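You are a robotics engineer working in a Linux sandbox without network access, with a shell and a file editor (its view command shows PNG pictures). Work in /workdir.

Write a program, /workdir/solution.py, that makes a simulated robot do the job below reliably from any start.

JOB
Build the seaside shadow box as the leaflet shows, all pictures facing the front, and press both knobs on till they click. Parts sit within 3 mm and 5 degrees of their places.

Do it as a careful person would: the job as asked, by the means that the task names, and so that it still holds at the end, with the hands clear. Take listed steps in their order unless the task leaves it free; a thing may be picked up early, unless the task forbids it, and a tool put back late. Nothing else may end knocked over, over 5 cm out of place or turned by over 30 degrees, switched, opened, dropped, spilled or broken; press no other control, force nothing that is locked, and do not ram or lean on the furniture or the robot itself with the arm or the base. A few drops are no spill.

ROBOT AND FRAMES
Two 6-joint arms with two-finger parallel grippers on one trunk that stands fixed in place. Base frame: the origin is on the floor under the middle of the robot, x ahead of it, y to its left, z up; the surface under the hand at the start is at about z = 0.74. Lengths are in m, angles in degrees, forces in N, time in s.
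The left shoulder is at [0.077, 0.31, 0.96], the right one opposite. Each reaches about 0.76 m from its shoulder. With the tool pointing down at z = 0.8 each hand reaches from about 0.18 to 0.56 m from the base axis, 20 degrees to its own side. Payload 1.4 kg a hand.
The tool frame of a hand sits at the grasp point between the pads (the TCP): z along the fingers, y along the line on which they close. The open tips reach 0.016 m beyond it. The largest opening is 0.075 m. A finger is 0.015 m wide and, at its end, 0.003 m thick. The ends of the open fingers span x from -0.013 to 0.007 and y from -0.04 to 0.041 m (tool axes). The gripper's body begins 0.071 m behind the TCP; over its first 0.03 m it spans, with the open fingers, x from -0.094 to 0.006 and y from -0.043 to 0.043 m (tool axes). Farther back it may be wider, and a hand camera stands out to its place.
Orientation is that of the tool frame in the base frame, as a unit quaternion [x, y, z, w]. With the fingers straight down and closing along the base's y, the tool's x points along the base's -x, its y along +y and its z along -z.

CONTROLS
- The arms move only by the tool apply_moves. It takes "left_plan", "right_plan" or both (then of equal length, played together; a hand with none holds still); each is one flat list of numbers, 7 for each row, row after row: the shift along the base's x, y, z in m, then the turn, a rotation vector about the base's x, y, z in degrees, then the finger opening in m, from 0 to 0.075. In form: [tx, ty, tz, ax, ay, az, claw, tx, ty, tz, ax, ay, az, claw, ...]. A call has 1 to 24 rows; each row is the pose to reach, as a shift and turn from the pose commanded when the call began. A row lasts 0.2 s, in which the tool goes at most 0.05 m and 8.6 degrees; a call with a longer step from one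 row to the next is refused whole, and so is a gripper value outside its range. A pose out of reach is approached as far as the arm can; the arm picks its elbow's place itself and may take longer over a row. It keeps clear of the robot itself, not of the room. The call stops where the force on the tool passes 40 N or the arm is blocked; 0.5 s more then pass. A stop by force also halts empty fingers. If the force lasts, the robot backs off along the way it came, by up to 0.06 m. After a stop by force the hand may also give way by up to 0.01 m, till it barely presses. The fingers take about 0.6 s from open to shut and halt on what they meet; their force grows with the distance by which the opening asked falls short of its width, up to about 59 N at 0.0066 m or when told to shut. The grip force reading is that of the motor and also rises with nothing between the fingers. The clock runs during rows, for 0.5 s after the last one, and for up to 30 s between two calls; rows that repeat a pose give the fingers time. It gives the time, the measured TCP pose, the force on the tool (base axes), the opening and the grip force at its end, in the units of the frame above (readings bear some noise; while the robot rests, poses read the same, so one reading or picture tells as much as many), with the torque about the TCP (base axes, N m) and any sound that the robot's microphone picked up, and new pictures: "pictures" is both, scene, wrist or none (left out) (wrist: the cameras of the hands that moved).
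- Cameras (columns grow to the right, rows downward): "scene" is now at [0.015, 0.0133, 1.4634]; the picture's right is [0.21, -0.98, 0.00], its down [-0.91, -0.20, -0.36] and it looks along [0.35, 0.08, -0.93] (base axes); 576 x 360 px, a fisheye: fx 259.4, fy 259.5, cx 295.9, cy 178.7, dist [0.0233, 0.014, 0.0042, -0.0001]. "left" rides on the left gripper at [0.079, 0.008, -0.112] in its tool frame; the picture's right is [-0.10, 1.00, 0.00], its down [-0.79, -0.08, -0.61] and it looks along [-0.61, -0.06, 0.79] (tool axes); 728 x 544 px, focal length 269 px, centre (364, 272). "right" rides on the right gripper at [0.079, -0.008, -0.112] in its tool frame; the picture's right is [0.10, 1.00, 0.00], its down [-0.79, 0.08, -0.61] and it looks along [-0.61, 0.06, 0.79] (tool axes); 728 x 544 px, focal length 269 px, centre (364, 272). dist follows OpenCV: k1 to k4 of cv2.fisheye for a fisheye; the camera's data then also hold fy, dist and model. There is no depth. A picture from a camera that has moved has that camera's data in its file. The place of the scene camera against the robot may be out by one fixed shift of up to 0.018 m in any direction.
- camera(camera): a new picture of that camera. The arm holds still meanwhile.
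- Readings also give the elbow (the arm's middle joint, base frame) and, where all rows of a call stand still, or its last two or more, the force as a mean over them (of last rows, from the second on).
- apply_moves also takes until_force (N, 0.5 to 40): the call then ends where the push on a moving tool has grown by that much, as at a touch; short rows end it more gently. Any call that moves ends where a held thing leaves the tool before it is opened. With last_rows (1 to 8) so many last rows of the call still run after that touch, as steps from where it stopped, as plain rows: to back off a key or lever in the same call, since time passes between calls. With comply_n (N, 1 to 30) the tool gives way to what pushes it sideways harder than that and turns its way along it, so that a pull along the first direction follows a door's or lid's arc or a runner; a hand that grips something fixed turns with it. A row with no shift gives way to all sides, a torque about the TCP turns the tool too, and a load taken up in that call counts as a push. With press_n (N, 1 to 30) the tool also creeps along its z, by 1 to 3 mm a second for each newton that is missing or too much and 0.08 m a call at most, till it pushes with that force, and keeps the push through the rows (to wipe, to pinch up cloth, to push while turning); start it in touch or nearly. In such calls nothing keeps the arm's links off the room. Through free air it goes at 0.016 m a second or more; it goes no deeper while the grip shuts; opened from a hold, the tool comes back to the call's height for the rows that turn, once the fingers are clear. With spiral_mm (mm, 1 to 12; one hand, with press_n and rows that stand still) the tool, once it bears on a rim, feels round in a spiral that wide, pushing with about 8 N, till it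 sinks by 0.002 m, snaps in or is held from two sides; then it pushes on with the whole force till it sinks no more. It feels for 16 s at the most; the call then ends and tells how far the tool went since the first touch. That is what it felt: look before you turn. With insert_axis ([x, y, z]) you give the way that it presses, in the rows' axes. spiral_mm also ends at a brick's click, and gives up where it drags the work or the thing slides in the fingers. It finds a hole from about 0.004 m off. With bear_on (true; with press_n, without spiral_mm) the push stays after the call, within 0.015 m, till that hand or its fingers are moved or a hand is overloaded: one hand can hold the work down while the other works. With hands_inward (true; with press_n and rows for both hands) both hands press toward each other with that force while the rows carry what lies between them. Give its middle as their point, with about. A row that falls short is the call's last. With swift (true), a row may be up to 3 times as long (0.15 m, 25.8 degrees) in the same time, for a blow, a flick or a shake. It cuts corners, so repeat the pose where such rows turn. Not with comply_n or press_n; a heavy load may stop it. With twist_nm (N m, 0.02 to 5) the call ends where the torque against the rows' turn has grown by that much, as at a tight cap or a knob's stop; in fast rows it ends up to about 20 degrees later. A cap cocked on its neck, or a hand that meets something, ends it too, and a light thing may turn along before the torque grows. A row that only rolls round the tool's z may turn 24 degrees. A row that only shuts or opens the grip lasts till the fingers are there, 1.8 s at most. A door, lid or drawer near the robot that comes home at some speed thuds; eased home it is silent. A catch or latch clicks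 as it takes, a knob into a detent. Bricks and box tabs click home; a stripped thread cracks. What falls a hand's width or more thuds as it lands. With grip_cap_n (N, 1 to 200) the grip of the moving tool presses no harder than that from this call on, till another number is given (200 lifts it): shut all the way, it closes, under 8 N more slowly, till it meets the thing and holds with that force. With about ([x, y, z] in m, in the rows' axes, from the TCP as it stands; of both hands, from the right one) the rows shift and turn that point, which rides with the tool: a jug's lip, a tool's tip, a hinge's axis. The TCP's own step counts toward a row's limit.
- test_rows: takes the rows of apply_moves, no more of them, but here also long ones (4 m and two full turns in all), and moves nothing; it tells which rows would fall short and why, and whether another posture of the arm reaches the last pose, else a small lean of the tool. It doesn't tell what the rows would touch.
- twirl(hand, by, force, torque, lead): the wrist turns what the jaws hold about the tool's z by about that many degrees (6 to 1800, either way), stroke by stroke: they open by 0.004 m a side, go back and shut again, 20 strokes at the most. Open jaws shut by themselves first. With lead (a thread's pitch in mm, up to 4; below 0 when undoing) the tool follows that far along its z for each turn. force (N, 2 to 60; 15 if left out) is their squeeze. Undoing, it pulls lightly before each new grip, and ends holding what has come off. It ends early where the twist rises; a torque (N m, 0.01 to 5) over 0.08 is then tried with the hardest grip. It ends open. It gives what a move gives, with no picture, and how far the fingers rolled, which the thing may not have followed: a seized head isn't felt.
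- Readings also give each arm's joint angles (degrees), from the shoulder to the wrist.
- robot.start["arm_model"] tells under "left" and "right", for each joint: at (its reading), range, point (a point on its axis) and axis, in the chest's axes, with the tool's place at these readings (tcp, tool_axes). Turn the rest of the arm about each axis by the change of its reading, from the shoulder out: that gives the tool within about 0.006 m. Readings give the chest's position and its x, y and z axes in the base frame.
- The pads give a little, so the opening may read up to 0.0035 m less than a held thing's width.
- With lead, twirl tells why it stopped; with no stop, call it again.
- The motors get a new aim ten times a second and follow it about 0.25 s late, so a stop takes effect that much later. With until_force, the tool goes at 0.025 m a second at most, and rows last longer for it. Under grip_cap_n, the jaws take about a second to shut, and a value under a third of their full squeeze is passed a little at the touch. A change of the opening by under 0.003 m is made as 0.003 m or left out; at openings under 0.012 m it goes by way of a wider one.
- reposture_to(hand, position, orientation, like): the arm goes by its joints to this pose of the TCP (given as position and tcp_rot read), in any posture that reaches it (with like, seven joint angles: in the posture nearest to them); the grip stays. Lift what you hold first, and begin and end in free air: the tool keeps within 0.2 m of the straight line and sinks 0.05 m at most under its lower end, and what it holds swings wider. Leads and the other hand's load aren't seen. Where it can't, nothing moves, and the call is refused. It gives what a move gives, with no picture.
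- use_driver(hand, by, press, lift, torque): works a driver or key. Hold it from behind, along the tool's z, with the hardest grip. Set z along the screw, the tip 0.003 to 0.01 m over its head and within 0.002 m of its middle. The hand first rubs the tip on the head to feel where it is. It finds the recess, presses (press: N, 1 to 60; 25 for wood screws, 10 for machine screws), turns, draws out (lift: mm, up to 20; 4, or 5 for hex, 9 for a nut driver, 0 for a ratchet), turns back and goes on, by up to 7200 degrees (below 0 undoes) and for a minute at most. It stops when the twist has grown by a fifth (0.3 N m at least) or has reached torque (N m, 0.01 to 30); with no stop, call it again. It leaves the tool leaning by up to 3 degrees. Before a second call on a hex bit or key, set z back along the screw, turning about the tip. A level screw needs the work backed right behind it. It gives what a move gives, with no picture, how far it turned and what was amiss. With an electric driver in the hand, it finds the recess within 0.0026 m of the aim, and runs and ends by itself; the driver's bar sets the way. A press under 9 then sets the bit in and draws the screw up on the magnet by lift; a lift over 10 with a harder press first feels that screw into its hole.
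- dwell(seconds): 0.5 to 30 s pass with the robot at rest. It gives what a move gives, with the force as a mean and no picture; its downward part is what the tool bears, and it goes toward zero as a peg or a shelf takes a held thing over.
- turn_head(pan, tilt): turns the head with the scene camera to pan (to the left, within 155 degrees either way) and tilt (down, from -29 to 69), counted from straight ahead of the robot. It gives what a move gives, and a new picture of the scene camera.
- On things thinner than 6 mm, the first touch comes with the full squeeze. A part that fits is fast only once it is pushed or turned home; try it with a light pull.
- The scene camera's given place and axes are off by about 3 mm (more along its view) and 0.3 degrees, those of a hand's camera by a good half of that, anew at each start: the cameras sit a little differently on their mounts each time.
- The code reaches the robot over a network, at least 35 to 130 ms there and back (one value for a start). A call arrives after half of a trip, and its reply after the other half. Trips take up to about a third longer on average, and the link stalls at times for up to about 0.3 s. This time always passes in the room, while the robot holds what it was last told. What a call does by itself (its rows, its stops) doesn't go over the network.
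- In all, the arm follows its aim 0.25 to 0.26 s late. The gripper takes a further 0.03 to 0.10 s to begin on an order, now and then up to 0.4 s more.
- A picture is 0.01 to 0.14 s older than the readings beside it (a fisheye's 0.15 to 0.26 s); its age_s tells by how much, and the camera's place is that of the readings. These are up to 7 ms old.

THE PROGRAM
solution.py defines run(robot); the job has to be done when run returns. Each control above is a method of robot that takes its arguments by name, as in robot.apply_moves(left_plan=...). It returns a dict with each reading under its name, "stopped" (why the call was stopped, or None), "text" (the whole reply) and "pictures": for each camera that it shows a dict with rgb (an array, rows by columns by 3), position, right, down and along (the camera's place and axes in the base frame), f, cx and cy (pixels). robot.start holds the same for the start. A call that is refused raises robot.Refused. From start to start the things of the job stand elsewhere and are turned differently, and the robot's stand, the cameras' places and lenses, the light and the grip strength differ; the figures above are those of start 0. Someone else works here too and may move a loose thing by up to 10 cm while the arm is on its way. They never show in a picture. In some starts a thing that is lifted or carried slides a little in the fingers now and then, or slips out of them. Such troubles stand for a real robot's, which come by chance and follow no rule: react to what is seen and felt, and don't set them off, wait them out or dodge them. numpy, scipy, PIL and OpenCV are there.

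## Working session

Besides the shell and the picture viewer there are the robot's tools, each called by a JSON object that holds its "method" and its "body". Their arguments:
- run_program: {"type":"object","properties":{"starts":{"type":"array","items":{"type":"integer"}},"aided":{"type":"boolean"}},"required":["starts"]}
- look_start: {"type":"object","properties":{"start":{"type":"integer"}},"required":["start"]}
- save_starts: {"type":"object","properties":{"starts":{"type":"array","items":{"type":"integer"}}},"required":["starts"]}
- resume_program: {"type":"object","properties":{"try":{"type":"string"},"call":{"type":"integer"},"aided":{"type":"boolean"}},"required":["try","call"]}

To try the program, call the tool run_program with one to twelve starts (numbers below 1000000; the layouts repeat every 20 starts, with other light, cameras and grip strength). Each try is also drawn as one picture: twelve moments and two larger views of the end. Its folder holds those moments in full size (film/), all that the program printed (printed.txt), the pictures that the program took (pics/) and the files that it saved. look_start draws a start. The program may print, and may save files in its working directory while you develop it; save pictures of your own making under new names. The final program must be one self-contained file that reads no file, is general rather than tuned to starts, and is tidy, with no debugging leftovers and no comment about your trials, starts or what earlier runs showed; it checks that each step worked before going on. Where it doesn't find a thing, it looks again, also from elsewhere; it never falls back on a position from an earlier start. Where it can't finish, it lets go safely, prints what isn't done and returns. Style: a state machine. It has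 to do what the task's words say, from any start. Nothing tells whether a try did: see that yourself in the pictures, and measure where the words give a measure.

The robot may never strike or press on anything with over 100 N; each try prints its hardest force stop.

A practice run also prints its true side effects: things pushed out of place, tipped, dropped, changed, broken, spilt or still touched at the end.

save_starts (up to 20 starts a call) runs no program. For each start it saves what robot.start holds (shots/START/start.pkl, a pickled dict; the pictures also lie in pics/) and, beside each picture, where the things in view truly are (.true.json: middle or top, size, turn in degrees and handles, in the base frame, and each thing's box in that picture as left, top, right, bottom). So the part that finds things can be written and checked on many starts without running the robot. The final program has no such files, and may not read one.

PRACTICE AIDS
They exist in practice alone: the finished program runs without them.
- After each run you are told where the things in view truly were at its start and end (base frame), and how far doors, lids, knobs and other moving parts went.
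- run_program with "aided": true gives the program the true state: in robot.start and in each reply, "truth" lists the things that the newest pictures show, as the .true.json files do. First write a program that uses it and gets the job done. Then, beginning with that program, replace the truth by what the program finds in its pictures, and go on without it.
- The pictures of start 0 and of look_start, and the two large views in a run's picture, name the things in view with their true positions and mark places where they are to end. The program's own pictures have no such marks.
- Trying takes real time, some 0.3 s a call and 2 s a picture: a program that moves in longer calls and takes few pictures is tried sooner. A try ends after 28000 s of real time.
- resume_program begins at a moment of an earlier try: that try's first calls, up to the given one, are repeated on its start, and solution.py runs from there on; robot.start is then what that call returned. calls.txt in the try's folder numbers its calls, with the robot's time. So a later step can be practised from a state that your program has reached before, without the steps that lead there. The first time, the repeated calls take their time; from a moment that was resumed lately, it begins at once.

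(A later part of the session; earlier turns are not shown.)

```bash
cd /workdir && cat src/60_arm.py src/65_kit.py
```

```text
# ---------------------------------------------------------------------------
# Moving an arm
# ---------------------------------------------------------------------------
class Trouble(Exception):
    """A step did not work out."""


class Obstacles:
    """The bounding boxes of some (mesh, pose) items."""
    FAR = 0.04

    def __init__(self, items):
        solids = [(inverse(T @ middle), half) for mesh, T in items for middle, half in mesh.solids]
        self.frames = np.array([frame for frame, _ in solids]).reshape(-1, 4, 4)
        self.halves = np.array([half for _, half in solids]).reshape(-1, 3)

    def distances(self, points, chosen=slice(None)):
        frames = self.frames[chosen]
        beyond = np.abs(points @ frames[:, :3, :3].transpose(0, 2, 1) + frames[:, None, :3, 3]) - self.halves[chosen, None]
        return np.linalg.norm(np.maximum(beyond, 0), axis=2) + np.minimum(beyond.max(2), 0)

    def clearance(self, T, probes):
        """The least gap, up to FAR, between the boxes and balls (x, y, z, radius) given in the frame T."""
        points = apply(T, probes[:, :3])
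        low, high = points.min(0), points.max(0)
        frames = self.frames
        middles = -(frames[:, None, :3, 3] @ frames[:, :3, :3])[:, 0]
        extents = (self.halves[:, None] @ np.abs(frames[:, :3, :3]))[:, 0] + self.FAR + probes[:, 3].max()
        near = ((middles + extents > low) & (middles - extents < high)).all(1)
        return min((self.distances(points, near) - probes[:, 3]).min(initial=self.FAR), self.FAR)


class Arm:
    """One arm. All poses that it is given are true ones, as the belief has them."""
    OFFSETS = np.radians([0.5, 0.6, 0.6, 3, 2.5, 3.5])
    SLACK = sigmas(1.2, 0.35)
    FRICTION = np.array([0.13, 0.5, 0.2, 0.15, 0.24, 0.18])
    SCATTER, LEAST_STEP = np.radians([0.1, 0.14, 0.18, 0.16, 0.12, 0.13]), 0.06
    STIFFNESS = np.radians([80, 80, 80, 11, 10, 10])

    def __init__(self, robot, belief, side):
        self.robot, self.belief, self.side, self.chain = robot, belief, side, Chain(robot.start, side)
        self.outward = 1 if side == "left" else -1
        self.berth = shift(0.186, 0.48 * self.outward, 0.99) @ turn("z", 55 * self.outward) @ DOWN
        self.shoulder = belief.add(Thing("shoulder", None, None, np.eye(4)), sigmas(25, 0.05))
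        self.joints = belief.add(Joints(self.chain, self.shoulder), self.OFFSETS)
        self.tool = belief.add(Thing("hand", None, self.joints, np.eye(4)), self.SLACK)
        # Whatever the joints' offsets, the position reads about right on the table ahead of the shoulder.
        self.joints.read(shift(0.38, 0.31 * self.outward, 0.8) @ DOWN)
        belief.tell(belief.slopes(self.joints)[:3], np.zeros(3), np.full(3, 2.5 * MM))
        self.clicks = 0
        self.note(robot.start)
        self.mount = inverse(self.joints.reading) @ camera_pose(robot.start["pictures"][side])
        self.lens = hand_picture(robot.start["pictures"][side]).lens
        self.camera = belief.add(Thing("camera", None, self.tool, self.mount), sigmas(1.5, 0.2))
        self.command, self.opening = self.joints.reading, self.width
        self.friction, self.sag = self.FRICTION, np.zeros(6)

    def pose(self):
        return self.tool.pose()

    def items(self):
        return hand_items(self.pose(), self.width)

    def fingers(self):
        return Mesh().add(FINGER, shift(y=self.width / 2)).add(FINGER, MIRROR @ shift(y=self.width / 2))

    def links(self):
        """The forearm and the wrist, as rough bars."""
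        bars, places = [], apply(self.shoulder.local, self.joints.places)
        for a, b in zip(places[1:5], places[2:6]):
            length = np.linalg.norm(b - a)
            axis = np.cross((0, 0, 1), b - a)
            lean = rotation(axis / (np.linalg.norm(axis) + 1e-9) * np.arccos((b - a)[2] / length))
            bars.append((Mesh().block((-42, 42), (-42, 42), (-30, length / MM + 30), CHARCOAL), pose(a, lean)))
        return bars

    def balls(self, angles):
        """Balls (x, y, z, radius) that outline the arm from the elbow on, at these joint readings."""
        places = apply(self.shoulder.local, self.chain.forward(angles + self.joints.offsets)[1])
        spine, hand = np.vstack([np.linspace(places[2], places[3], 7), places[4:]]), hand_probes(self.opening)[::3]
        return np.vstack([np.c_[spine, np.full(len(spine), 0.05)], np.c_[apply(self.place(angles), hand[:, :3]), hand[:, 3]]])

    def holds(self, thickness):
        return self.opening == 0 and thickness - 3.6 * MM < self.width < thickness + 1.5 * MM

    def note(self, reply):
        """Takes in the readings of a reply. What was known of the arm's give fades as it moves."""
        side = self.side
        reading = pose(reply[side + "_position"], Rotation.from_quat(reply[side + "_tcp_rot"]).as_matrix())
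        distance, angle = gap(reading, self.joints.reading)
        travel = distance / 0.25 + angle / 60
        share = np.exp(-travel)
        self.tool.local = nudge(share * step_of(self.tool.local))
        self.belief.fade(self.tool, share, self.SLACK)
        self.belief.loosen(self.joints, self.OFFSETS * 0.03 * np.sqrt(travel))
        self.joints.read(reading)
        self.width = reply[side + "_width"]
        self.clicks += any(sound in reply["text"] for sound in ("snap", "click"))

    def solve(self, poses):
        """Joint readings at which the tool truly has these poses, and the degrees to spare."""
        return self.chain.solve(inverse(self.shoulder.local) @ poses @ inverse(self.tool.local), self.joints.offsets)

    def place(self, angles):
        """The tool's true pose at these joint readings."""
        return self.shoulder.local @ self.chain.forward(angles + self.joints.offsets)[0] @ self.tool.local

    def send(self, commands, opening=None, rest=1, pace=0.03, **options):
        """Plays commanded poses, with rows put between them as needed, and holds the last one for some rows."""
        self.opening = self.opening if opening is None else opening
        rows = []
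        for a, b in zip([self.command, *commands], commands):
            count = max(1, int(np.ceil(max(np.divide(gap(a, b), (pace, 6))))))
            rows += [blend(a, b, (k + 1) / count) for k in range(count)]
        rows += [rows[-1] if rows else self.command] * rest
        for first in range(0, len(rows), 22):
            chunk, origin = rows[first:first + 22], self.command
            plan = [[*(T[:3, 3] - origin[:3, 3]), *np.degrees(rotation_vector(T[:3, :3] @ origin[:3, :3].T)), self.opening]
                    for T in chunk]
            reply = self.robot.apply_moves(**{self.side + "_plan": np.ravel(plan).tolist()}, **options)
            self.note(reply)
            self.command = chunk[-1]
            if reply["stopped"] or "out of reach" in reply["text"]:
                self.command = self.joints.reading
                raise Trouble(f"the {self.side} arm was stopped: {reply['stopped'] or 'out of reach'}")

    def drive(self, path, free=True, **options):
        """Goes through joint readings, commanding each joint ahead by as much as its friction holds it back.

        A joint that is to stay is commanded to the middle of its friction band. In free air, the
        error that remains tells how wide the bands are and where they lie.
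        """
        reached, ways, commands = self.joints.angles, np.zeros(6), []
        for angles in path:
            moving = np.abs(angles - reached) > self.LEAST_STEP
            ways = np.where(moving, np.sign(angles - reached), ways)
            reached = np.where(moving, angles, reached)
            aim = np.clip(reached + self.sag + ways * self.friction, *(self.chain.limits + (0.5, -0.5)).T)
            commands.append(self.chain.forward(aim)[0])
        self.send(commands, **options)
        if free:
            short = np.clip(reached - self.joints.angles, -0.4, 0.4) * np.abs(ways)
            self.sag = np.clip(self.sag + 0.3 * short, -0.8, 0.8)
            self.friction = np.clip(self.friction + 0.1 * short * ways, 0.5 * self.FRICTION, 2 * self.FRICTION)

    def glide(self, poses, pace=0.01, **options):
        """Goes straight from pose to pose."""
        path = []
        for a, b in zip([self.pose(), *poses], poses):
            count = max(1, int(np.ceil(max(np.divide(gap(a, b), (pace, 4))))))
            path += [blend(a, b, (k + 1) / count) for k in range(count)]
        self.drive(self.solve(path)[0], **options)

    def rise(self, height, **options):
        self.glide([shift(z=height) @ self.pose()], **options)

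    def error(self, goal, point):
        """The step that would bring a point of the tool to the goal, and that point's step for a radian of each joint.

        Both are given in level axes: along the fingers' faces, across them, and up.
        """
        here, along = self.pose(), np.cross(goal[:3, 1], (0, 0, 1))
        along /= np.linalg.norm(along)
        axes = np.array([along, np.cross((0, 0, 1), along), (0, 0, 1)])
        step = np.r_[axes @ (apply(goal, point) - apply(here, point)), axes @ rotation_vector(goal[:3, :3] @ here[:3, :3].T)]
        return step, adjoint(inverse(pose(apply(here, point), axes.T)) @ self.joints.pose()) @ self.joints.slopes

    def step_to(self, goal, point, tolerance, **options):
        """One small move toward the goal. As each joint that moves adds some scatter, only the useful ones do."""
        step, slopes = self.error(goal, point)
        step, slopes, best = step / tolerance, slopes / tolerance[:, None], (np.inf, None)
        for used in list(itertools.product((0, 1), repeat=6))[1:]:
            change = np.linalg.lstsq(slopes * used, step, rcond=None)[0]
            change *= np.degrees(np.abs(change)) > self.LEAST_STEP
            scatter = (slopes * self.SCATTER * (change != 0)) ** 2
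            cost = ((step - slopes @ change) ** 2).sum() + 0.5 * scatter.sum() + 1e3 * (not change.any())
            best = min(best, (cost, np.degrees(change)), key=lambda option: option[0])
        self.drive([self.joints.angles + best[1]], **options)

    def settle(self, goal, point, tolerance, tries=8):
        """Corrects the arm until a point of the tool is within a tolerance of where it would be at the goal."""
        for _ in range(tries):
            if (np.abs(self.error(goal, point)[0]) < tolerance).all():
                return
            self.step_to(goal, point, tolerance)

    def push(self, goal, point, newtons, sway=0.0):
        """Presses a point of the tool straight down, by deflecting the soft joints from where they would be at a goal.

        With sway, a level force meanwhile winds outward to that many newtons, which works a caught part loose.
        """
        turns = np.linspace(0, 2, 15)[:15 * (sway > 0)]
        winding = sway * (0.4 + 0.3 * turns) * np.exp(2j * np.pi * turns)
        angles, commands = self.solve(goal)[0], []
        for level in (0, 0, *winding, 0):
            force = self.pose()[:3, :3].T @ (level.real, level.imag, -newtons)
            lead = self.joints.slopes.T @ np.r_[force, np.cross(point, force)] / self.STIFFNESS
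            commands.append(self.chain.forward(angles + self.sag + lead + np.clip(lead, -self.friction, self.friction))[0])
        self.send(commands, rest=2, pace=0.015 if sway else 0.008)

    def relax(self):
        """Stops pushing: the joints are commanded to where they are."""
        self.drive([self.joints.angles], free=False, pace=0.008)

    def jaws(self, opening, **options):
        self.send([], opening, rest=4, **options)

    def route(self, goal, obstacles, probes, room=0.022):
        """Joint readings along a clear way to the goal, or None. The way may rise and draw in at either end."""
        def corners(end):
            inward = (self.chain.points[0] - end[:3, 3]) * (1, 1, 0)
            inward /= np.linalg.norm(inward)
            needed, found = min(obstacles.clearance(end, probes) - 1.5 * MM, room), []
            for lift, pull in itertools.product((0, 0.03, 0.06, 0.1, 0.15), (0, 0.04, 0.09)):
                shares = np.linspace(0, 1, 2 + int((lift + pull) / 0.015))
                path = self.solve([shift(*inward * pull * share ** 2 + (0, 0, lift * share)) @ end for share in shares])[0]
                path = np.clip(path, *(self.chain.limits + (1, -1)).T)
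                gaps = [obstacles.clearance(self.place(angles), probes) for angles in path]
                if min(gaps) >= needed:
                    found.append((lift + 1.3 * pull + 10 * max(room - gaps[-1], 0), list(path), gaps[-1] - 1.5 * MM))
            return found

        def crossing(a, b, gaps):
            ends = self.place(a), self.place(b)
            distance, angle = gap(*ends)
            path = np.linspace(a, b, 2 + int(max(distance / 0.02, angle / 5, np.abs(b - a).max() / 5)))
            for T in map(self.place, path):
                if obstacles.clearance(T, probes) < min(room, *(near + 0.1 * gap(T, end)[0] for near, end in zip(gaps, ends))):
                    return None
            return list(path)

        pairs = itertools.product(corners(self.pose()), corners(goal))
        for (_, first, near), (_, last, far) in sorted(pairs, key=lambda pair: pair[0][0] + pair[1][0]):
            middle = crossing(first[-1], last[-1], (near, far))
            if middle:
                return first[1:] + middle + last[::-1]
        return None


# ---------------------------------------------------------------------------
# The things of the job, and the ways to hold them
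# ---------------------------------------------------------------------------
PINCH = np.array([1.4 * MM, 0, FINGER_TIP])


def at(x, y, z=0.0, yaw=0.0):
    """A level pose, given in mm and degrees."""
    return shift(x * MM, y * MM, z * MM) @ turn("z", yaw)


def grips_at(place, offsets=(0,), leans=(0,), yaws=(0, 180)):
    """Tool poses that pinch across a place's y with the fingertips, each with how awkward it is."""
    return [(place @ at(offset, 0, 0, yaw) @ turn("y", lean) @ DOWN @ shift(*-PINCH), 0.09 * abs(lean) + 0.1 * abs(offset))
            for offset in offsets for lean in leans for yaw in yaws]


class Part(Thing):
    """A thing to be built in.

    seat is its pose in the box, and turns are the yaws under which it looks the same. entry is how far
    above the seat it meets its socket, grooves or pins, and depth how deep it stands in its holder.
    """

    def __init__(self, name, mesh, side, grips, thickness, seat, entry, depth=0.0, turns=(0,)):
        super().__init__(name, mesh, None, np.eye(4))
        self.side, self.seat, self.turns = side, seat, [turn("z", yaw) for yaw in turns]
        self.thickness, self.entry, self.depth = thickness * MM, entry * MM, depth * MM
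        self.height, self.sole = mesh.packed().corners[:, 2].max(), mesh.corners[mesh.corners[:, 2] < 0.1 * MM]
        self.skin = np.pad(mesh.skin(), ((0, 0), (0, 1)))
        self.tolerance = sigmas((0.6, 0.5, 2.0), (1.0, 0.7, min(np.degrees(MM / np.ptp(self.skin[:, 0])), 2)))
        body, own = hand_probes(0), Obstacles([(mesh, np.eye(4))])
        self.grips = [(grip, cost) for grip, cost in grips if own.clearance(grip, body[body[:, 3] > 0]) > 0.012]
        self.upright, self.board, self.holder = depth > 0, None, None


IN_SLOT = sigmas((0.25, 0.2, 0.15), (1.0, 0.15, 0.3))
LOOSE = sigmas((10, 10, 6), (5, 5, 8))


class Kit:
    """Everything on the table. The parts are listed in the leaflet's order."""

    def __init__(self, belief):
        self.belief, self.parts = belief, []
        self.box, self.leaflet = self.add("box", box_mesh()), self.add("leaflet", leaflet_mesh())
        leans = (0, 15, -15, 30, -30, 45, -45)
        slots = [(holder, length, 9.5) for _, length, holder, _, _, _ in CUTOUTS.values()]
        slots += [(holder, 100, HOLDER_DEPTH) for holder in SIDE_HOLDERS]
        long_slots = [(holder, 152, HOLDER_DEPTH) for holder in (SKY_HOLDER, PANE_HOLDER)]
        self.boards = {"left": self.add("cutout board", board_mesh(slots)),
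                       "right": self.add("panel board", board_mesh(long_slots, RAILS))}

        for name, (mesh, _, holder, socket, height, reach) in CUTOUTS.items():
            grips = grips_at(at(0, 0, height), np.unique((-reach, 0, reach)), leans[:5])
            self.stand(Part(name, mesh, "left", grips, 4, at(*socket, FLOOR_TOP), SOCKET_DEPTH, 9.5), holder)
        grooves, grips = POST_TOP - FLOOR_TOP, grips_at(at(0, 0, 66), (0, 15, -15), leans, (0,))
        for name, x, holder in zip(("left side panel", "right side panel"), (-82.4, 82.4), SIDE_HOLDERS):
            seat = at(x, 0, FLOOR_TOP, 90)
            self.stand(Part(name, side_mesh(), "left", grips, 4, seat, grooves, HOLDER_DEPTH, (0, 180)), holder)
        grips = grips_at(at(0, 0, 67), (0, 15, -15), leans)
        for name, mesh, y, holder in (("sky", sky_mesh(), 56.4, SKY_HOLDER), ("pane", pane_mesh(), -56.4, PANE_HOLDER)):
            self.stand(Part(name, mesh, "right", grips, 4, at(0, y, FLOOR_TOP), grooves, HOLDER_DEPTH), holder)
        self.lid = Part("top frame", lid_mesh(), "right", grips_at(at(0, 0, 11), (0, 12, -12), leans[:5], (0,)), 14,
                        at(0, 0, POST_TOP), PIN_TOP - POST_TOP, turns=(0, 180))
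        lid_top = POST_TOP + LID_THICKNESS
        self.knobs = [Part(name, knob_mesh(), "right", grips_at(at(0, 0, 3.5), (0,), leans[:3], (0,)), 18,
                           at(*pin, lid_top), PIN_TOP - lid_top, turns=range(0, 360, 30))
                      for name, pin in zip(("front knob", "back knob"), PINS)]
        self.parts += [belief.add(part, LOOSE) for part in (self.lid, *self.knobs)]
        for part in (self.lid, *self.knobs):
            part.board = self.boards["right"]
        self.unknown = [*self.boards.values(), self.box, self.leaflet, self.lid, *self.knobs]

        posts = [at(80 * x, 54 * y, POST_TOP - 16, yaw) for x, y in rectangle(-1, 1, -1, 1) for yaw in (0, 90)]
        self.handles = {self.box: [(post, 16 * MM) for post in posts],
                        self.boards["left"]: [(at(*holder, BOARD_TOP + 3), 10.7 * MM) for holder, _, _ in slots],
                        self.boards["right"]: [(at(x, y, BOARD_TOP + 3, 90), 8 * MM) for x in RAILS for y in (-35, -85)]}

    def add(self, name, mesh):
        return self.belief.add(Thing(name, mesh, None, np.eye(4)), LOOSE)

    def stand(self, part, holder):
        part.board, part.holder = self.boards[part.side], at(*holder, BOARD_TOP)
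        part.parent, part.local = part.board, part.holder
        self.parts.append(self.belief.add(part, IN_SLOT))

    def with_riders(self, thing):
        return [thing] + [part for part in self.parts if part is not thing and part.rides_on(thing)]

    def things(self):
        """The things whose places are known."""
        return [thing for thing in (self.box, *self.boards.values(), self.leaflet, *self.parts)
                if not any(thing.rides_on(other) for other in self.unknown)]

    def level(self, place):
        """The height of the surface, board or table, at a place."""
        for board in self.boards.values():
            if self.lies_on(board, place):
                return TABLE_Z + BOARD_TOP * MM
        return TABLE_Z

    def lies_on(self, board, place):
        known = board in self.boards.values() and board not in self.unknown
        return known and np.abs(apply(inverse(board.pose()), place)[:2]).max() < 0.14

    def nearest(self, place):
        """The box or board that is nearest to a place."""
        return min((self.box, *self.boards.values()),
                   key=lambda thing: (not self.lies_on(thing, place), np.linalg.norm(thing.pose()[:3, 3] - place)))

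    def loose(self):
        """The parts that lie about by themselves."""
        return [part for part in self.parts if part.parent is None and part not in self.unknown]

    def seek(self, view, thing, middle, distance):
        """Searches a picture for a thing within a distance of a place. Tells whether it was found."""
        things, upright = self.with_riders(thing), turn("z", -90)
        others = [other for other in self.things() if other not in things]
        if thing in self.knobs:
            spots = [spot for spot in view.red_spots(TABLE_Z + 0.018, 0.018)
                     if np.hypot(*(spot - middle)[:2]) < distance and not self.crowded(spot, others)]
            guesses, reach, sigma = [shift(*spot[:2], self.level(spot)) for spot in spots], 0.005, flat(4, 0.1)
        else:
            if thing is self.lid:
                yaws, z, sigma = range(0, 180, 12), TABLE_Z + 0.012, LOOSE
            else:
                yaws, z, sigma = range(0, 360, 12) if thing is self.box else range(-15, 16, 5), TABLE_Z, flat(10, 8)
                if thing is self.box and thing not in self.unknown:
                    yaws = heading(thing.pose()) + 90 + np.arange(-48, 49, 8)
            spots = np.arange(-int(distance / 0.18), int(distance / 0.18) + 1) * 0.2
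            guesses = [shift(middle[0], middle[1] + y, z) @ turn("z", yaw) @ upright for yaw in yaws for y in spots]
            reach = min(distance, 0.17)
        found = view.search(things, guesses, reach, sigma, others).seen
        if found and thing in self.unknown:
            self.unknown.remove(thing)
        return found

    def seek_unknown(self, view):
        """Searches a picture for the things whose places are unknown: the boards first, the rest from where they lie."""
        left, right = self.boards.values()
        for board, y in ((left, 0.25), (right, -0.33)):
            if board in self.unknown:
                self.seek(view, board, np.array([0.41, y, TABLE_Z]), 0.2)
        if left not in self.unknown and right not in self.unknown:
            middle, tray = (left.pose()[:3, 3] + right.pose()[:3, 3]) / 2, right.pose()[:3, 3]
            places = {self.box: (middle, 0.2), self.leaflet: (middle + (0.2, 0, 0), 0.17), self.lid: (tray, 0.2)}
            for thing, (place, distance) in {**places, **dict.fromkeys(self.knobs, (tray, 0.3))}.items():
                if thing in self.unknown:
                    self.seek(view, thing, place, distance)

    def crowded(self, spot, others):
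        """Whether a red patch there belongs to another knob or to a cutout."""
        return any(np.hypot(*(spot - thing.pose()[:3, 3])[:2]) < (0.012 if thing in self.knobs else 0.05)
                   for thing in others if thing in self.knobs or thing.name in CUTOUTS)
```

```bash
cd /workdir && cat src/70_plan.py src/72_fitting.py
```

```text
# ---------------------------------------------------------------------------
# Planning: grips, where the box should stand, and how to drag it there
# ---------------------------------------------------------------------------
ROBOT_AND_TABLE = (Mesh().block((100, 1200), (-900, 900), (640, TABLE_Z / MM), TABLE_COLOUR)
                   .block((-100, 155), (-490, 490), (700, 865), CHARCOAL).block((-60, 50), (-50, 50), (860, 1500), CHARCOAL)
                   .block((0, 120), (240, 360), (860, 1020), CHARCOAL).block((0, 120), (-360, -240), (860, 1020), CHARCOAL))
NEIGHBOURS = Mesh().block((190, 500), (-140, 200), (0, 110), WHITE)
PICK_GAP, RELEASE_GAP, BRUSH = 18 * MM, 8.5 * MM, 3 * MM


def strain(clearance, spare, least=2.0):
    """The cost of a pose with so much clearance and so many degrees to spare; infinite if they are too few."""
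    feasible = (np.asarray(clearance) > 1.5 * MM) & (spare > least)
    return np.where(feasible, 0.012 / np.maximum(clearance, MM) + 20 / np.maximum(spare, 1), np.inf)


def level_poses(x, y, yaw):
    """Poses on the table for arrays of places and headings."""
    x, y, yaw = np.broadcast_arrays(x, y, yaw)
    poses = np.zeros(x.shape + (4, 4))
    poses[..., :3, :3] = spins(np.array([0, 0, 1.0]), np.radians(yaw))
    poses[..., 3] = np.stack([x, y, np.full(x.shape, TABLE_Z), np.ones(x.shape)], -1)
    return poses


def levelled(T):
    return level_poses(T[0, 3], T[1, 3], heading(T))


def with_load(part, held):
    """Probes of the hand and of a part that it holds at a pose."""
    return np.vstack([hand_probes(part.thickness), np.c_[apply(held, part.skin[:, :3]), part.skin[:, 3]]])


def way_in(part, tool, obstacles, held):
    """The clearance on the way down to a tool pose that seats a part, and the height at which that way starts."""
    probes, hand = with_load(part, held), hand_probes(part.thickness + RELEASE_GAP)
    height = part.entry + 0.014
    while height < 0.14 and obstacles.clearance(shift(z=height) @ tool, probes) < 0.014:
        height += 0.007
    return min(obstacles.clearance(shift(z=z) @ tool, hand) for z in np.arange(0, height, 0.02)), height


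def apart(first, second):
    """The least gap between two sets of balls."""
    return (np.linalg.norm(first[:, None, :3] - second[:, :3], axis=2) - first[:, 3:] - second[:, 3]).min()


def camera_ring():
    """Poses all round the origin from which a hand's camera sees it clear of the fingers, and how awkward each is."""
    inward = pose(matrix=np.array([[0, 0, -1], [-1, 0, 0], [0, 1, 0.0]]))
    places = [turn("z", azimuth) @ turn("y", -elevation) @ shift(x=distance) @ inward for azimuth in range(0, 360, 15)
              for elevation in (25, 35, 45, 55, 65, 77) for distance in (0.22, 0.27, 0.32, 0.39)]
    aims = list(itertools.product((0, 30, -30, 60, -60), (0, 27, -27)))
    turned = [turn("z", roll) @ turn("y", pan) @ turn("x", -13 if pan else -19) for roll, pan in aims]
    return (np.array(places)[:, None] @ turned).reshape(-1, 4, 4), np.tile(np.abs(aims) @ (1 / 150, 1 / 60), len(places))


RING, RING_COSTS = camera_ring()


class Floor:
    """How far each place on the table is from the things that stand on it."""
    CELL, CORNER = 0.004, np.array([0.0, -0.9])

    def __init__(self, items, front):
        free = np.ones((450, 250), np.uint8)
        for mesh, T in items:
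            corners = (apply(T, mesh.packed().corners)[:, :2] - self.CORNER) / self.CELL
            cv2.fillConvexPoly(free, cv2.convexHull(np.rint(corners).astype(np.int32)), 0)
        free[:, :int(front / self.CELL)] = 0
        inside = cv2.distanceTransform(1 - free, cv2.DIST_L2, 5)
        self.field = (cv2.distanceTransform(free, cv2.DIST_L2, 5) - inside) * self.CELL

    def clearance(self, thing, poses):
        """The gap round the thing's footprint at each pose."""
        low, high = thing.mesh.packed().corners.min(0), thing.mesh.corners.max(0)
        ring = np.array(rectangle(low[0], high[0], low[1], high[1]))
        outline = np.vstack([np.linspace(a, b, 10, endpoint=False) for a, b in zip(ring, np.roll(ring, 1, 0))])
        points = outline @ np.swapaxes(poses[..., :2, :2], -1, -2) + poses[..., None, :2, 3]
        cells = np.clip(np.rint((points - self.CORNER) / self.CELL).astype(int), 0, (249, 449))
        return self.field[cells[..., 1], cells[..., 0]].min(-1)


class Planner:
    """Chooses poses that are within reach and clear of the room."""

    def __init__(self, kit, arms):
        self.kit, self.arms, self.seatings, self.homes = kit, arms, {}, {}

    def obstacles(self, arm=None, without=()):
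        """What a hand has to keep clear of; with an arm given, the other arm too."""
        items = [thing.item() for thing in self.kit.things() if thing not in without] + [(ROBOT_AND_TABLE, np.eye(4))]
        if self.homes:
            items.append((NEIGHBOURS, self.homes[self.kit.boards["right"]]))
        for other in self.arms.values():
            if arm is not None and other is not arm:
                items += other.items() + other.links()
        return Obstacles(items)

    def floor(self, mover):
        riders = self.kit.with_riders(mover)
        front = np.mean([apply(home, (0, -0.14, 0))[0] for home in self.homes.values()]) - 0.02
        return Floor([thing.item() for thing in self.kit.things() if thing not in riders], front * (mover is self.kit.box))

    def pick_options(self, part, move=np.eye(4), least=2.0):
        """For each grip, the cost of taking the part (moved, if a move is given), the grip to use, and the lift."""
        arm, obstacles, options = self.arms[part.side], self.obstacles(without=[part]), []
        if part.parent is arm.tool:
            return [(0.0, inverse(part.local), 0.0)]
        hand, usable = hand_probes(part.thickness + PICK_GAP), {option[0] for option in self.seating(part)}
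        for number, (grip, awkward) in enumerate(part.grips):
            lift = max(part.height - apply(grip, PINCH)[2], part.depth) + 0.016
            best = np.inf, grip, lift
            for turned in part.turns * (number in usable):
                tools = [shift(z=z) @ part.pose() @ turned @ grip for z in (0, lift / 2, lift)]
                spare = arm.solve(move @ tools)[1].min()
                if spare > least:
                    cost = awkward + strain(min(obstacles.clearance(tool, hand) for tool in tools), spare)
                    best = min(best, (cost, turned @ grip, lift), key=lambda option: option[0])
            options.append(best)
        return options

    def seating(self, part):
        """For each grip and turn of the part: its number, the tool's poses in the box (down and up), and the clearance.

        A part in the hand has just the one grip, which may brush what is round it.
        """
        held = part.parent is self.arms[part.side].tool
        if held or part not in self.seatings:
            earlier = self.kit.parts[:self.kit.parts.index(part)]
            obstacles = Obstacles([(self.kit.box.mesh, np.eye(4))] + [(other.mesh, other.seat) for other in earlier])
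            grips, options = [inverse(part.local)] if held else [grip for grip, _ in part.grips], []
            for (number, grip), turned in itertools.product(enumerate(grips), part.turns):
                tool = part.seat @ turned @ grip
                clearance, height = way_in(part, tool, obstacles, inverse(grip))
                if clearance + BRUSH * held > 1.5 * MM:
                    options.append((number, np.array([tool, shift(z=height) @ tool]), clearance + BRUSH * held))
            if held:
                return options
            self.seatings[part] = options
        return self.seatings[part]

    def build_costs(self, part, picks, boxes, least):
        """The cost of building the part in, for each grip (rows) and each pose of the box (columns)."""
        costs = np.full((len(picks), len(boxes)), np.inf)
        options = sorted(self.seating(part), key=lambda option: picks[option[0]] + 0.012 / option[2])
        for number, tools, clearance in options[:24]:
            if np.isfinite(picks[number]):
                spare = self.arms[part.side].solve(boxes[:, None] @ tools)[1].min(1)
                costs[number] = np.minimum(costs[number], picks[number] + strain(clearance, spare, least))
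        return costs

    def seat_option(self, part, held, brush=0.0):
        """The cost, the seat in the box and the height to start from, for a part held at a pose in the hand."""
        arm, obstacles, best = self.arms[part.side], self.obstacles(without=[part]), (np.inf, part.seat, 0)
        for turned in part.turns:
            tool = self.kit.box.pose() @ part.seat @ turned @ inverse(held)
            if arm.solve(tool)[1] > 1:
                clearance, height = way_in(part, tool, obstacles, held)
                cost = strain(clearance + brush, arm.solve([tool, shift(z=height) @ tool])[1].min(), 1)
                best = min(best, (cost, part.seat @ turned, height), key=lambda option: option[0])
        return best

    def grip_for(self, part, options):
        """The best (grip, lift) with which the part can be both taken and built in as things stand, or None."""
        costs = self.build_costs(part, [option[0] for option in options], self.kit.box.pose()[None], 3)[:, 0]
        for number in np.argsort(costs)[:6]:
            _, grip, lift = options[number]
            if np.isfinite(costs[number]) and np.isfinite(self.seat_option(part, inverse(grip))[0]):
                return grip, lift
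        return None

    def box_goal(self, parts, first_picks):
        """A pose of the box at which as many as can be of the next parts go in with ease, or None."""
        box, here = self.kit.box, self.kit.box.pose()
        grid = np.meshgrid(np.arange(0.24, 0.58, 0.02), np.arange(-0.3, 0.31, 0.02), np.arange(-180, 180, 15))
        boxes = level_poses(*(values.ravel() for values in grid))
        room = self.floor(box).clearance(box, boxes)
        behind = Floor([self.kit.leaflet.item()], 0).clearance(box, boxes)
        yaws = np.abs(wrap(grid[2].ravel() - heading(here)))
        total = 0.06 / np.clip(room, MM, 0.05) + yaws / 60 + 8 * np.linalg.norm(boxes[:, :3, 3] - here[:3, 3], axis=1)
        alive, served = np.flatnonzero((room > 0.016) & (behind > 0.035)), 0
        for part in parts:
            picks = first_picks if not served else [option[0] for option in self.pick_options(part)]
            if np.isinf(min(picks)):
                picks = [3 * awkward for _, awkward in part.grips]
            for least in (6,) if served else (6, 4.5, 3.5):
                costs = self.build_costs(part, picks, boxes[alive], least).min(0)
                if np.isfinite(costs).any():
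                    break
            else:
                break
            total[alive] += 0.4 * costs
            alive, served = alive[np.isfinite(costs)], served + 1
        return boxes[alive[total[alive].argmin()]] if served else None

    def board_goal(self, board, parts):
        """The nearest pose of a board at which the next part on it, and if can be the rest, are in easy reach; or None."""
        parts = [part for part in parts if part is parts[0] or part.parent is board]
        room = 0.1 + apply(inverse(self.homes[board]), board.pose()[:3, 3])[1]
        if self.kit.lies_on(board, parts[0].pose()[:3, 3]):
            for wanted, pull in itertools.product((parts, parts[:1]), np.arange(0.02, room, 0.01)):
                goal = board.pose() @ shift(y=-pull)
                move = goal @ inverse(board.pose())
                if all(np.isfinite(min(option[0] for option in self.pick_options(part, move, 7))) for part in wanted):
                    return goal
        return None

    def track(self, thing, goal):
        """Level poses along which the thing slides to a goal with room around it."""
        start, floor = thing.pose(), self.floor(thing)
        a, b, arc = start[:2, 3], goal[:2, 3], wrap(heading(goal) - heading(start))
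        offsets = np.stack(np.meshgrid(*[np.arange(-0.12, 0.121, 0.02)] * 2), -1).reshape(-1, 2)
        vias, shares, best = (a + b) / 2 + offsets, np.linspace(0, 3, 37), (np.inf, None)
        ends = floor.clearance(thing, np.array([start, goal]))
        needed = np.minimum(0.025, np.minimum(ends[0] + 0.015 * shares, ends[1] + 0.015 * shares[::-1]) - 0.004)
        pull = np.interp(shares, range(4), (0, 1, 1, 0))[:, None]
        places = np.where(shares[:, None] < 1.5, a, b) * (1 - pull) + vias[:, None] * pull
        for first, second in ((0.5, 0.5), (0.25, 0.75), (0, 1), (0, 0.5), (0.5, 1), (0, 0), (1, 1)):
            yaws = heading(start) + arc * np.interp(shares, range(4), (0, first, second, 1))
            poses = level_poses(places[..., 0], places[..., 1], yaws)
            costs = (np.linalg.norm(vias - a, axis=1) + np.linalg.norm(vias - b, axis=1) + 0.1 * np.hypot(*offsets.T)
                     + 20 * np.maximum(needed - floor.clearance(thing, poses), 0).max(1))
            best = min(best, (costs.min(), poses[costs.argmin()]), key=lambda option: option[0])
        return best[1]

    def haul(self, thing, track):
        """How to drag a thing along as much of a track as can be: arm, grip, thickness, and number of poses."""
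        free = [arm for arm in self.arms.values() if arm.opening > 0]
        riders = self.kit.with_riders(thing)
        holds = [(place, thickness, None, 0) for place, thickness in self.kit.handles[thing]]
        holds += [(part.local @ at(x, 0, 70), part.thickness, part, 4) for part in riders[1:]
                  if part.depth == HOLDER_DEPTH * MM for x in (0, 22, -22)]
        if self.kit.lid in riders and thing is self.kit.box:
            holds.append((self.kit.lid.local @ at(0, 0, 15), self.kit.lid.thickness, self.kit.lid, 8))
        room, best = self.obstacles(without=riders), (np.inf, None)
        for place, thickness, rider, extra in holds:
            own, hand = Obstacles([other.item() for other in riders if other is not rider]), hand_probes(thickness + PICK_GAP)
            for (grip, awkward), arm in itertools.product(grips_at(place, leans=(0, 20, -20)), free):
                angles, spare = arm.solve(track @ grip)
                spare = np.minimum.accumulate(np.minimum(spare, arm.solve(shift(z=0.035) @ track @ grip)[1]))
                smooth = np.cumprod(np.abs(np.diff(angles, axis=0, prepend=angles[:1])).max(1) < 60) > 0
                count = int(((spare > 3) & smooth).sum())
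                if count > 3 and 2 * (len(track) - count) < best[0]:
                    clearance = min([own.clearance(shift(z=z) @ thing.pose() @ grip, hand) for z in (0, 0.02)]
                                    + [room.clearance(T @ grip, hand) - 0.004 for T in track[:count:4]])
                    cost = 2 * (len(track) - count) + extra + awkward + strain(clearance, spare[count - 1])
                    best = min(best, (cost, (arm, grip, thickness, count)), key=lambda option: option[0])
        return best[1]

    def viewpoints(self, arm, point, costs, company):
        """Tool poses, the best first, from which a hand's camera sees a point and its arm keeps off some balls.

        costs tells how much each place of the camera's ring is disliked.
        """
        tools = shift(*point) @ RING @ inverse(arm.camera.local)
        angles, spare = arm.solve(tools)
        costs = np.where(spare > 6, costs + RING_COSTS + 4 / np.maximum(spare, 6), np.inf)
        obstacles, hand, used = self.obstacles(), hand_probes(arm.opening), set()
        for k in np.argsort(costs)[:np.isfinite(costs).sum()]:
            place = tuple(RING[k, :3, 3].round(3))
            if place not in used and obstacles.clearance(tools[k], hand) > 0.035:
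                if apart(arm.balls(angles[k]), company) > 0.06:
                    used.add(place)
                    yield tools[k]

    def overlooks(self, arm, thing):
        """Tool poses from which a hand's camera looks down on a thing."""
        distances = np.linalg.norm(RING[:, :3, 3], axis=1)
        costs = np.abs(distances - 0.32) / 0.05 + np.abs(RING[:, 2, 3] / distances - 0.9) / 0.12
        other = next(other for other in self.arms.values() if other is not arm)
        return self.viewpoints(arm, thing.pose()[:3, 3] + (0, 0, 0.03), costs, other.balls(other.joints.angles))

    def lookouts(self, arm, holder, part, seated):
        """Tool poses, the best first, from which a free hand's camera sees the face of a plate in the other hand.

        It is to be seen where it is, and also with the holder's tool at the pose that seats it.
        """
        tools = holder.pose(), seated
        company = np.vstack([holder.balls(angles) for angles in holder.solve(tools)[0]])
        scenery = [thing.item() for thing in self.kit.things() if thing is not part] + holder.links()
        point = np.mean([apply(tool @ part.local, (0, 0, part.height / 2)) for tool in tools], 0)
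        places = RING[:, :3, 3]
        facing = -places @ part.pose()[:3, 1] / (places ** 2).sum(1)
        costs = -2 * np.maximum(facing, -0.8 * facing) - 4 * np.minimum(arm.outward * places[:, 1], 0.05)

        def merit(tool):
            camera, areas = tool @ arm.camera.local, []
            for held in tools:
                items = [(part.mesh, held @ part.local), *hand_items(held, holder.width), *hand_items(tool, arm.width)]
                areas.append((render(items + scenery, camera, arm.lens.scaled(0.4), 1)[1] == 0).sum())
            return (areas[0] + 0.5 * areas[1]) * (1 if (camera[:3, 3] - point) @ part.pose()[:3, 1] < 0 else 0.7)

        found = [(merit(tool), tool) for tool in itertools.islice(self.viewpoints(arm, point, costs, company), 8)]
        if apart(arm.balls(arm.joints.angles), company) > 0.05:
            found.append((1.4 * merit(arm.pose()), arm.pose()))
        return [tool for merit, tool in sorted(found, key=lambda pair: -pair[0]) if merit > 0]


# ---------------------------------------------------------------------------
# Lowering a held part into a slot or onto pins
# ---------------------------------------------------------------------------
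class Fitting:
    """A held part's way down to a seat on a base. It meets the base at the height entry and starts at hover."""
    # Presses, each as newtons down and newtons of sway, for a part that is caught at the mouth or farther in.
    AT_MOUTH = ((2, 0.6), (2, 1.3), (3, 2.0), (4, 2.4))
    INSIDE = (None, (3, 0.0), (5, 1.0), (8, 1.5), (11, 1.5))
    MOUTH, GIVE = 4.5 * MM, 0.25 * MM

    def __init__(self, arm, part, base, seat, entry, hover):
        self.arm, self.part, self.base, self.seat, self.entry, self.hover = arm, part, base, seat, entry, hover

    def aim(self, height, offset=(0, 0)):
        """The tool's pose that holds the part that high above the seat, and so many mm beside it."""
        return shift(z=height) @ self.base.pose() @ self.seat @ at(*offset) @ inverse(self.part.local)

    def foot(self):
        return self.part.local[:3, 3]

    def errors(self):
        """How far each corner of the part's sole is from its place."""
        return apply(inverse(self.base.pose() @ self.seat) @ self.part.pose(), self.part.sole) - self.part.sole

    def height(self):
        return self.errors()[:, 2].mean()

    def astray(self):
        return np.abs(self.errors()[:, :2]).max()

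    def engaged(self):
        return self.errors()[:, 2].max() < self.entry - self.MOUTH and self.astray() < 3.5 * MM

    def seated(self):
        return self.height() < 2 * MM and self.astray() < 3.5 * MM

    def approach(self):
        """Brings the part to just above the mouth, from below or from above."""
        arm, near = self.arm, self.entry + 6 * MM
        if self.height() < near:
            arm.rise(near - self.errors()[:, 2].min(), pace=0.005)
        else:
            arm.settle(self.aim(self.hover), self.foot(), sigmas((2, 2, 6), 1.5), 3)
            arm.glide([self.aim(near)], pace=0.006)

    def enter(self, offset):
        """Lines the part up finely and sets it into the mouth."""
        self.arm.settle(self.aim(self.entry + 4 * MM, offset), self.foot(), self.part.tolerance, 6)
        self.arm.step_to(self.aim(self.entry - 3 * MM, offset), self.foot(), self.part.tolerance, free=False)

    def lower(self, offset):
        """Lowers the part step by step. Where it catches it is pressed, gently at first, and worked about."""
        lowest, stalls = self.height(), 0
        while lowest > 0.5 * MM and self.astray() < 5 * MM:
            inside = lowest < self.entry - self.MOUTH
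            presses = self.INSIDE[:2 if lowest < 2.5 * MM else None] if inside else self.AT_MOUTH
            if stalls >= len(presses):
                break
            if presses[stalls]:
                self.arm.push(self.aim(lowest, (0, 0) if inside else offset), self.foot(), *presses[stalls])
                reached = self.height() + self.GIVE * presses[stalls][0]
            else:
                goal = self.aim(lowest - (0.015 if lowest > 0.018 else 0.006))
                self.arm.step_to(goal, self.foot(), self.part.tolerance * (1, 1, 0.4, 1, 1, 1), free=False)
                reached = self.height()
            lowest, stalls = (reached, 0) if reached < lowest - 1.5 * MM else (lowest, stalls + 1)
        self.arm.relax()
```

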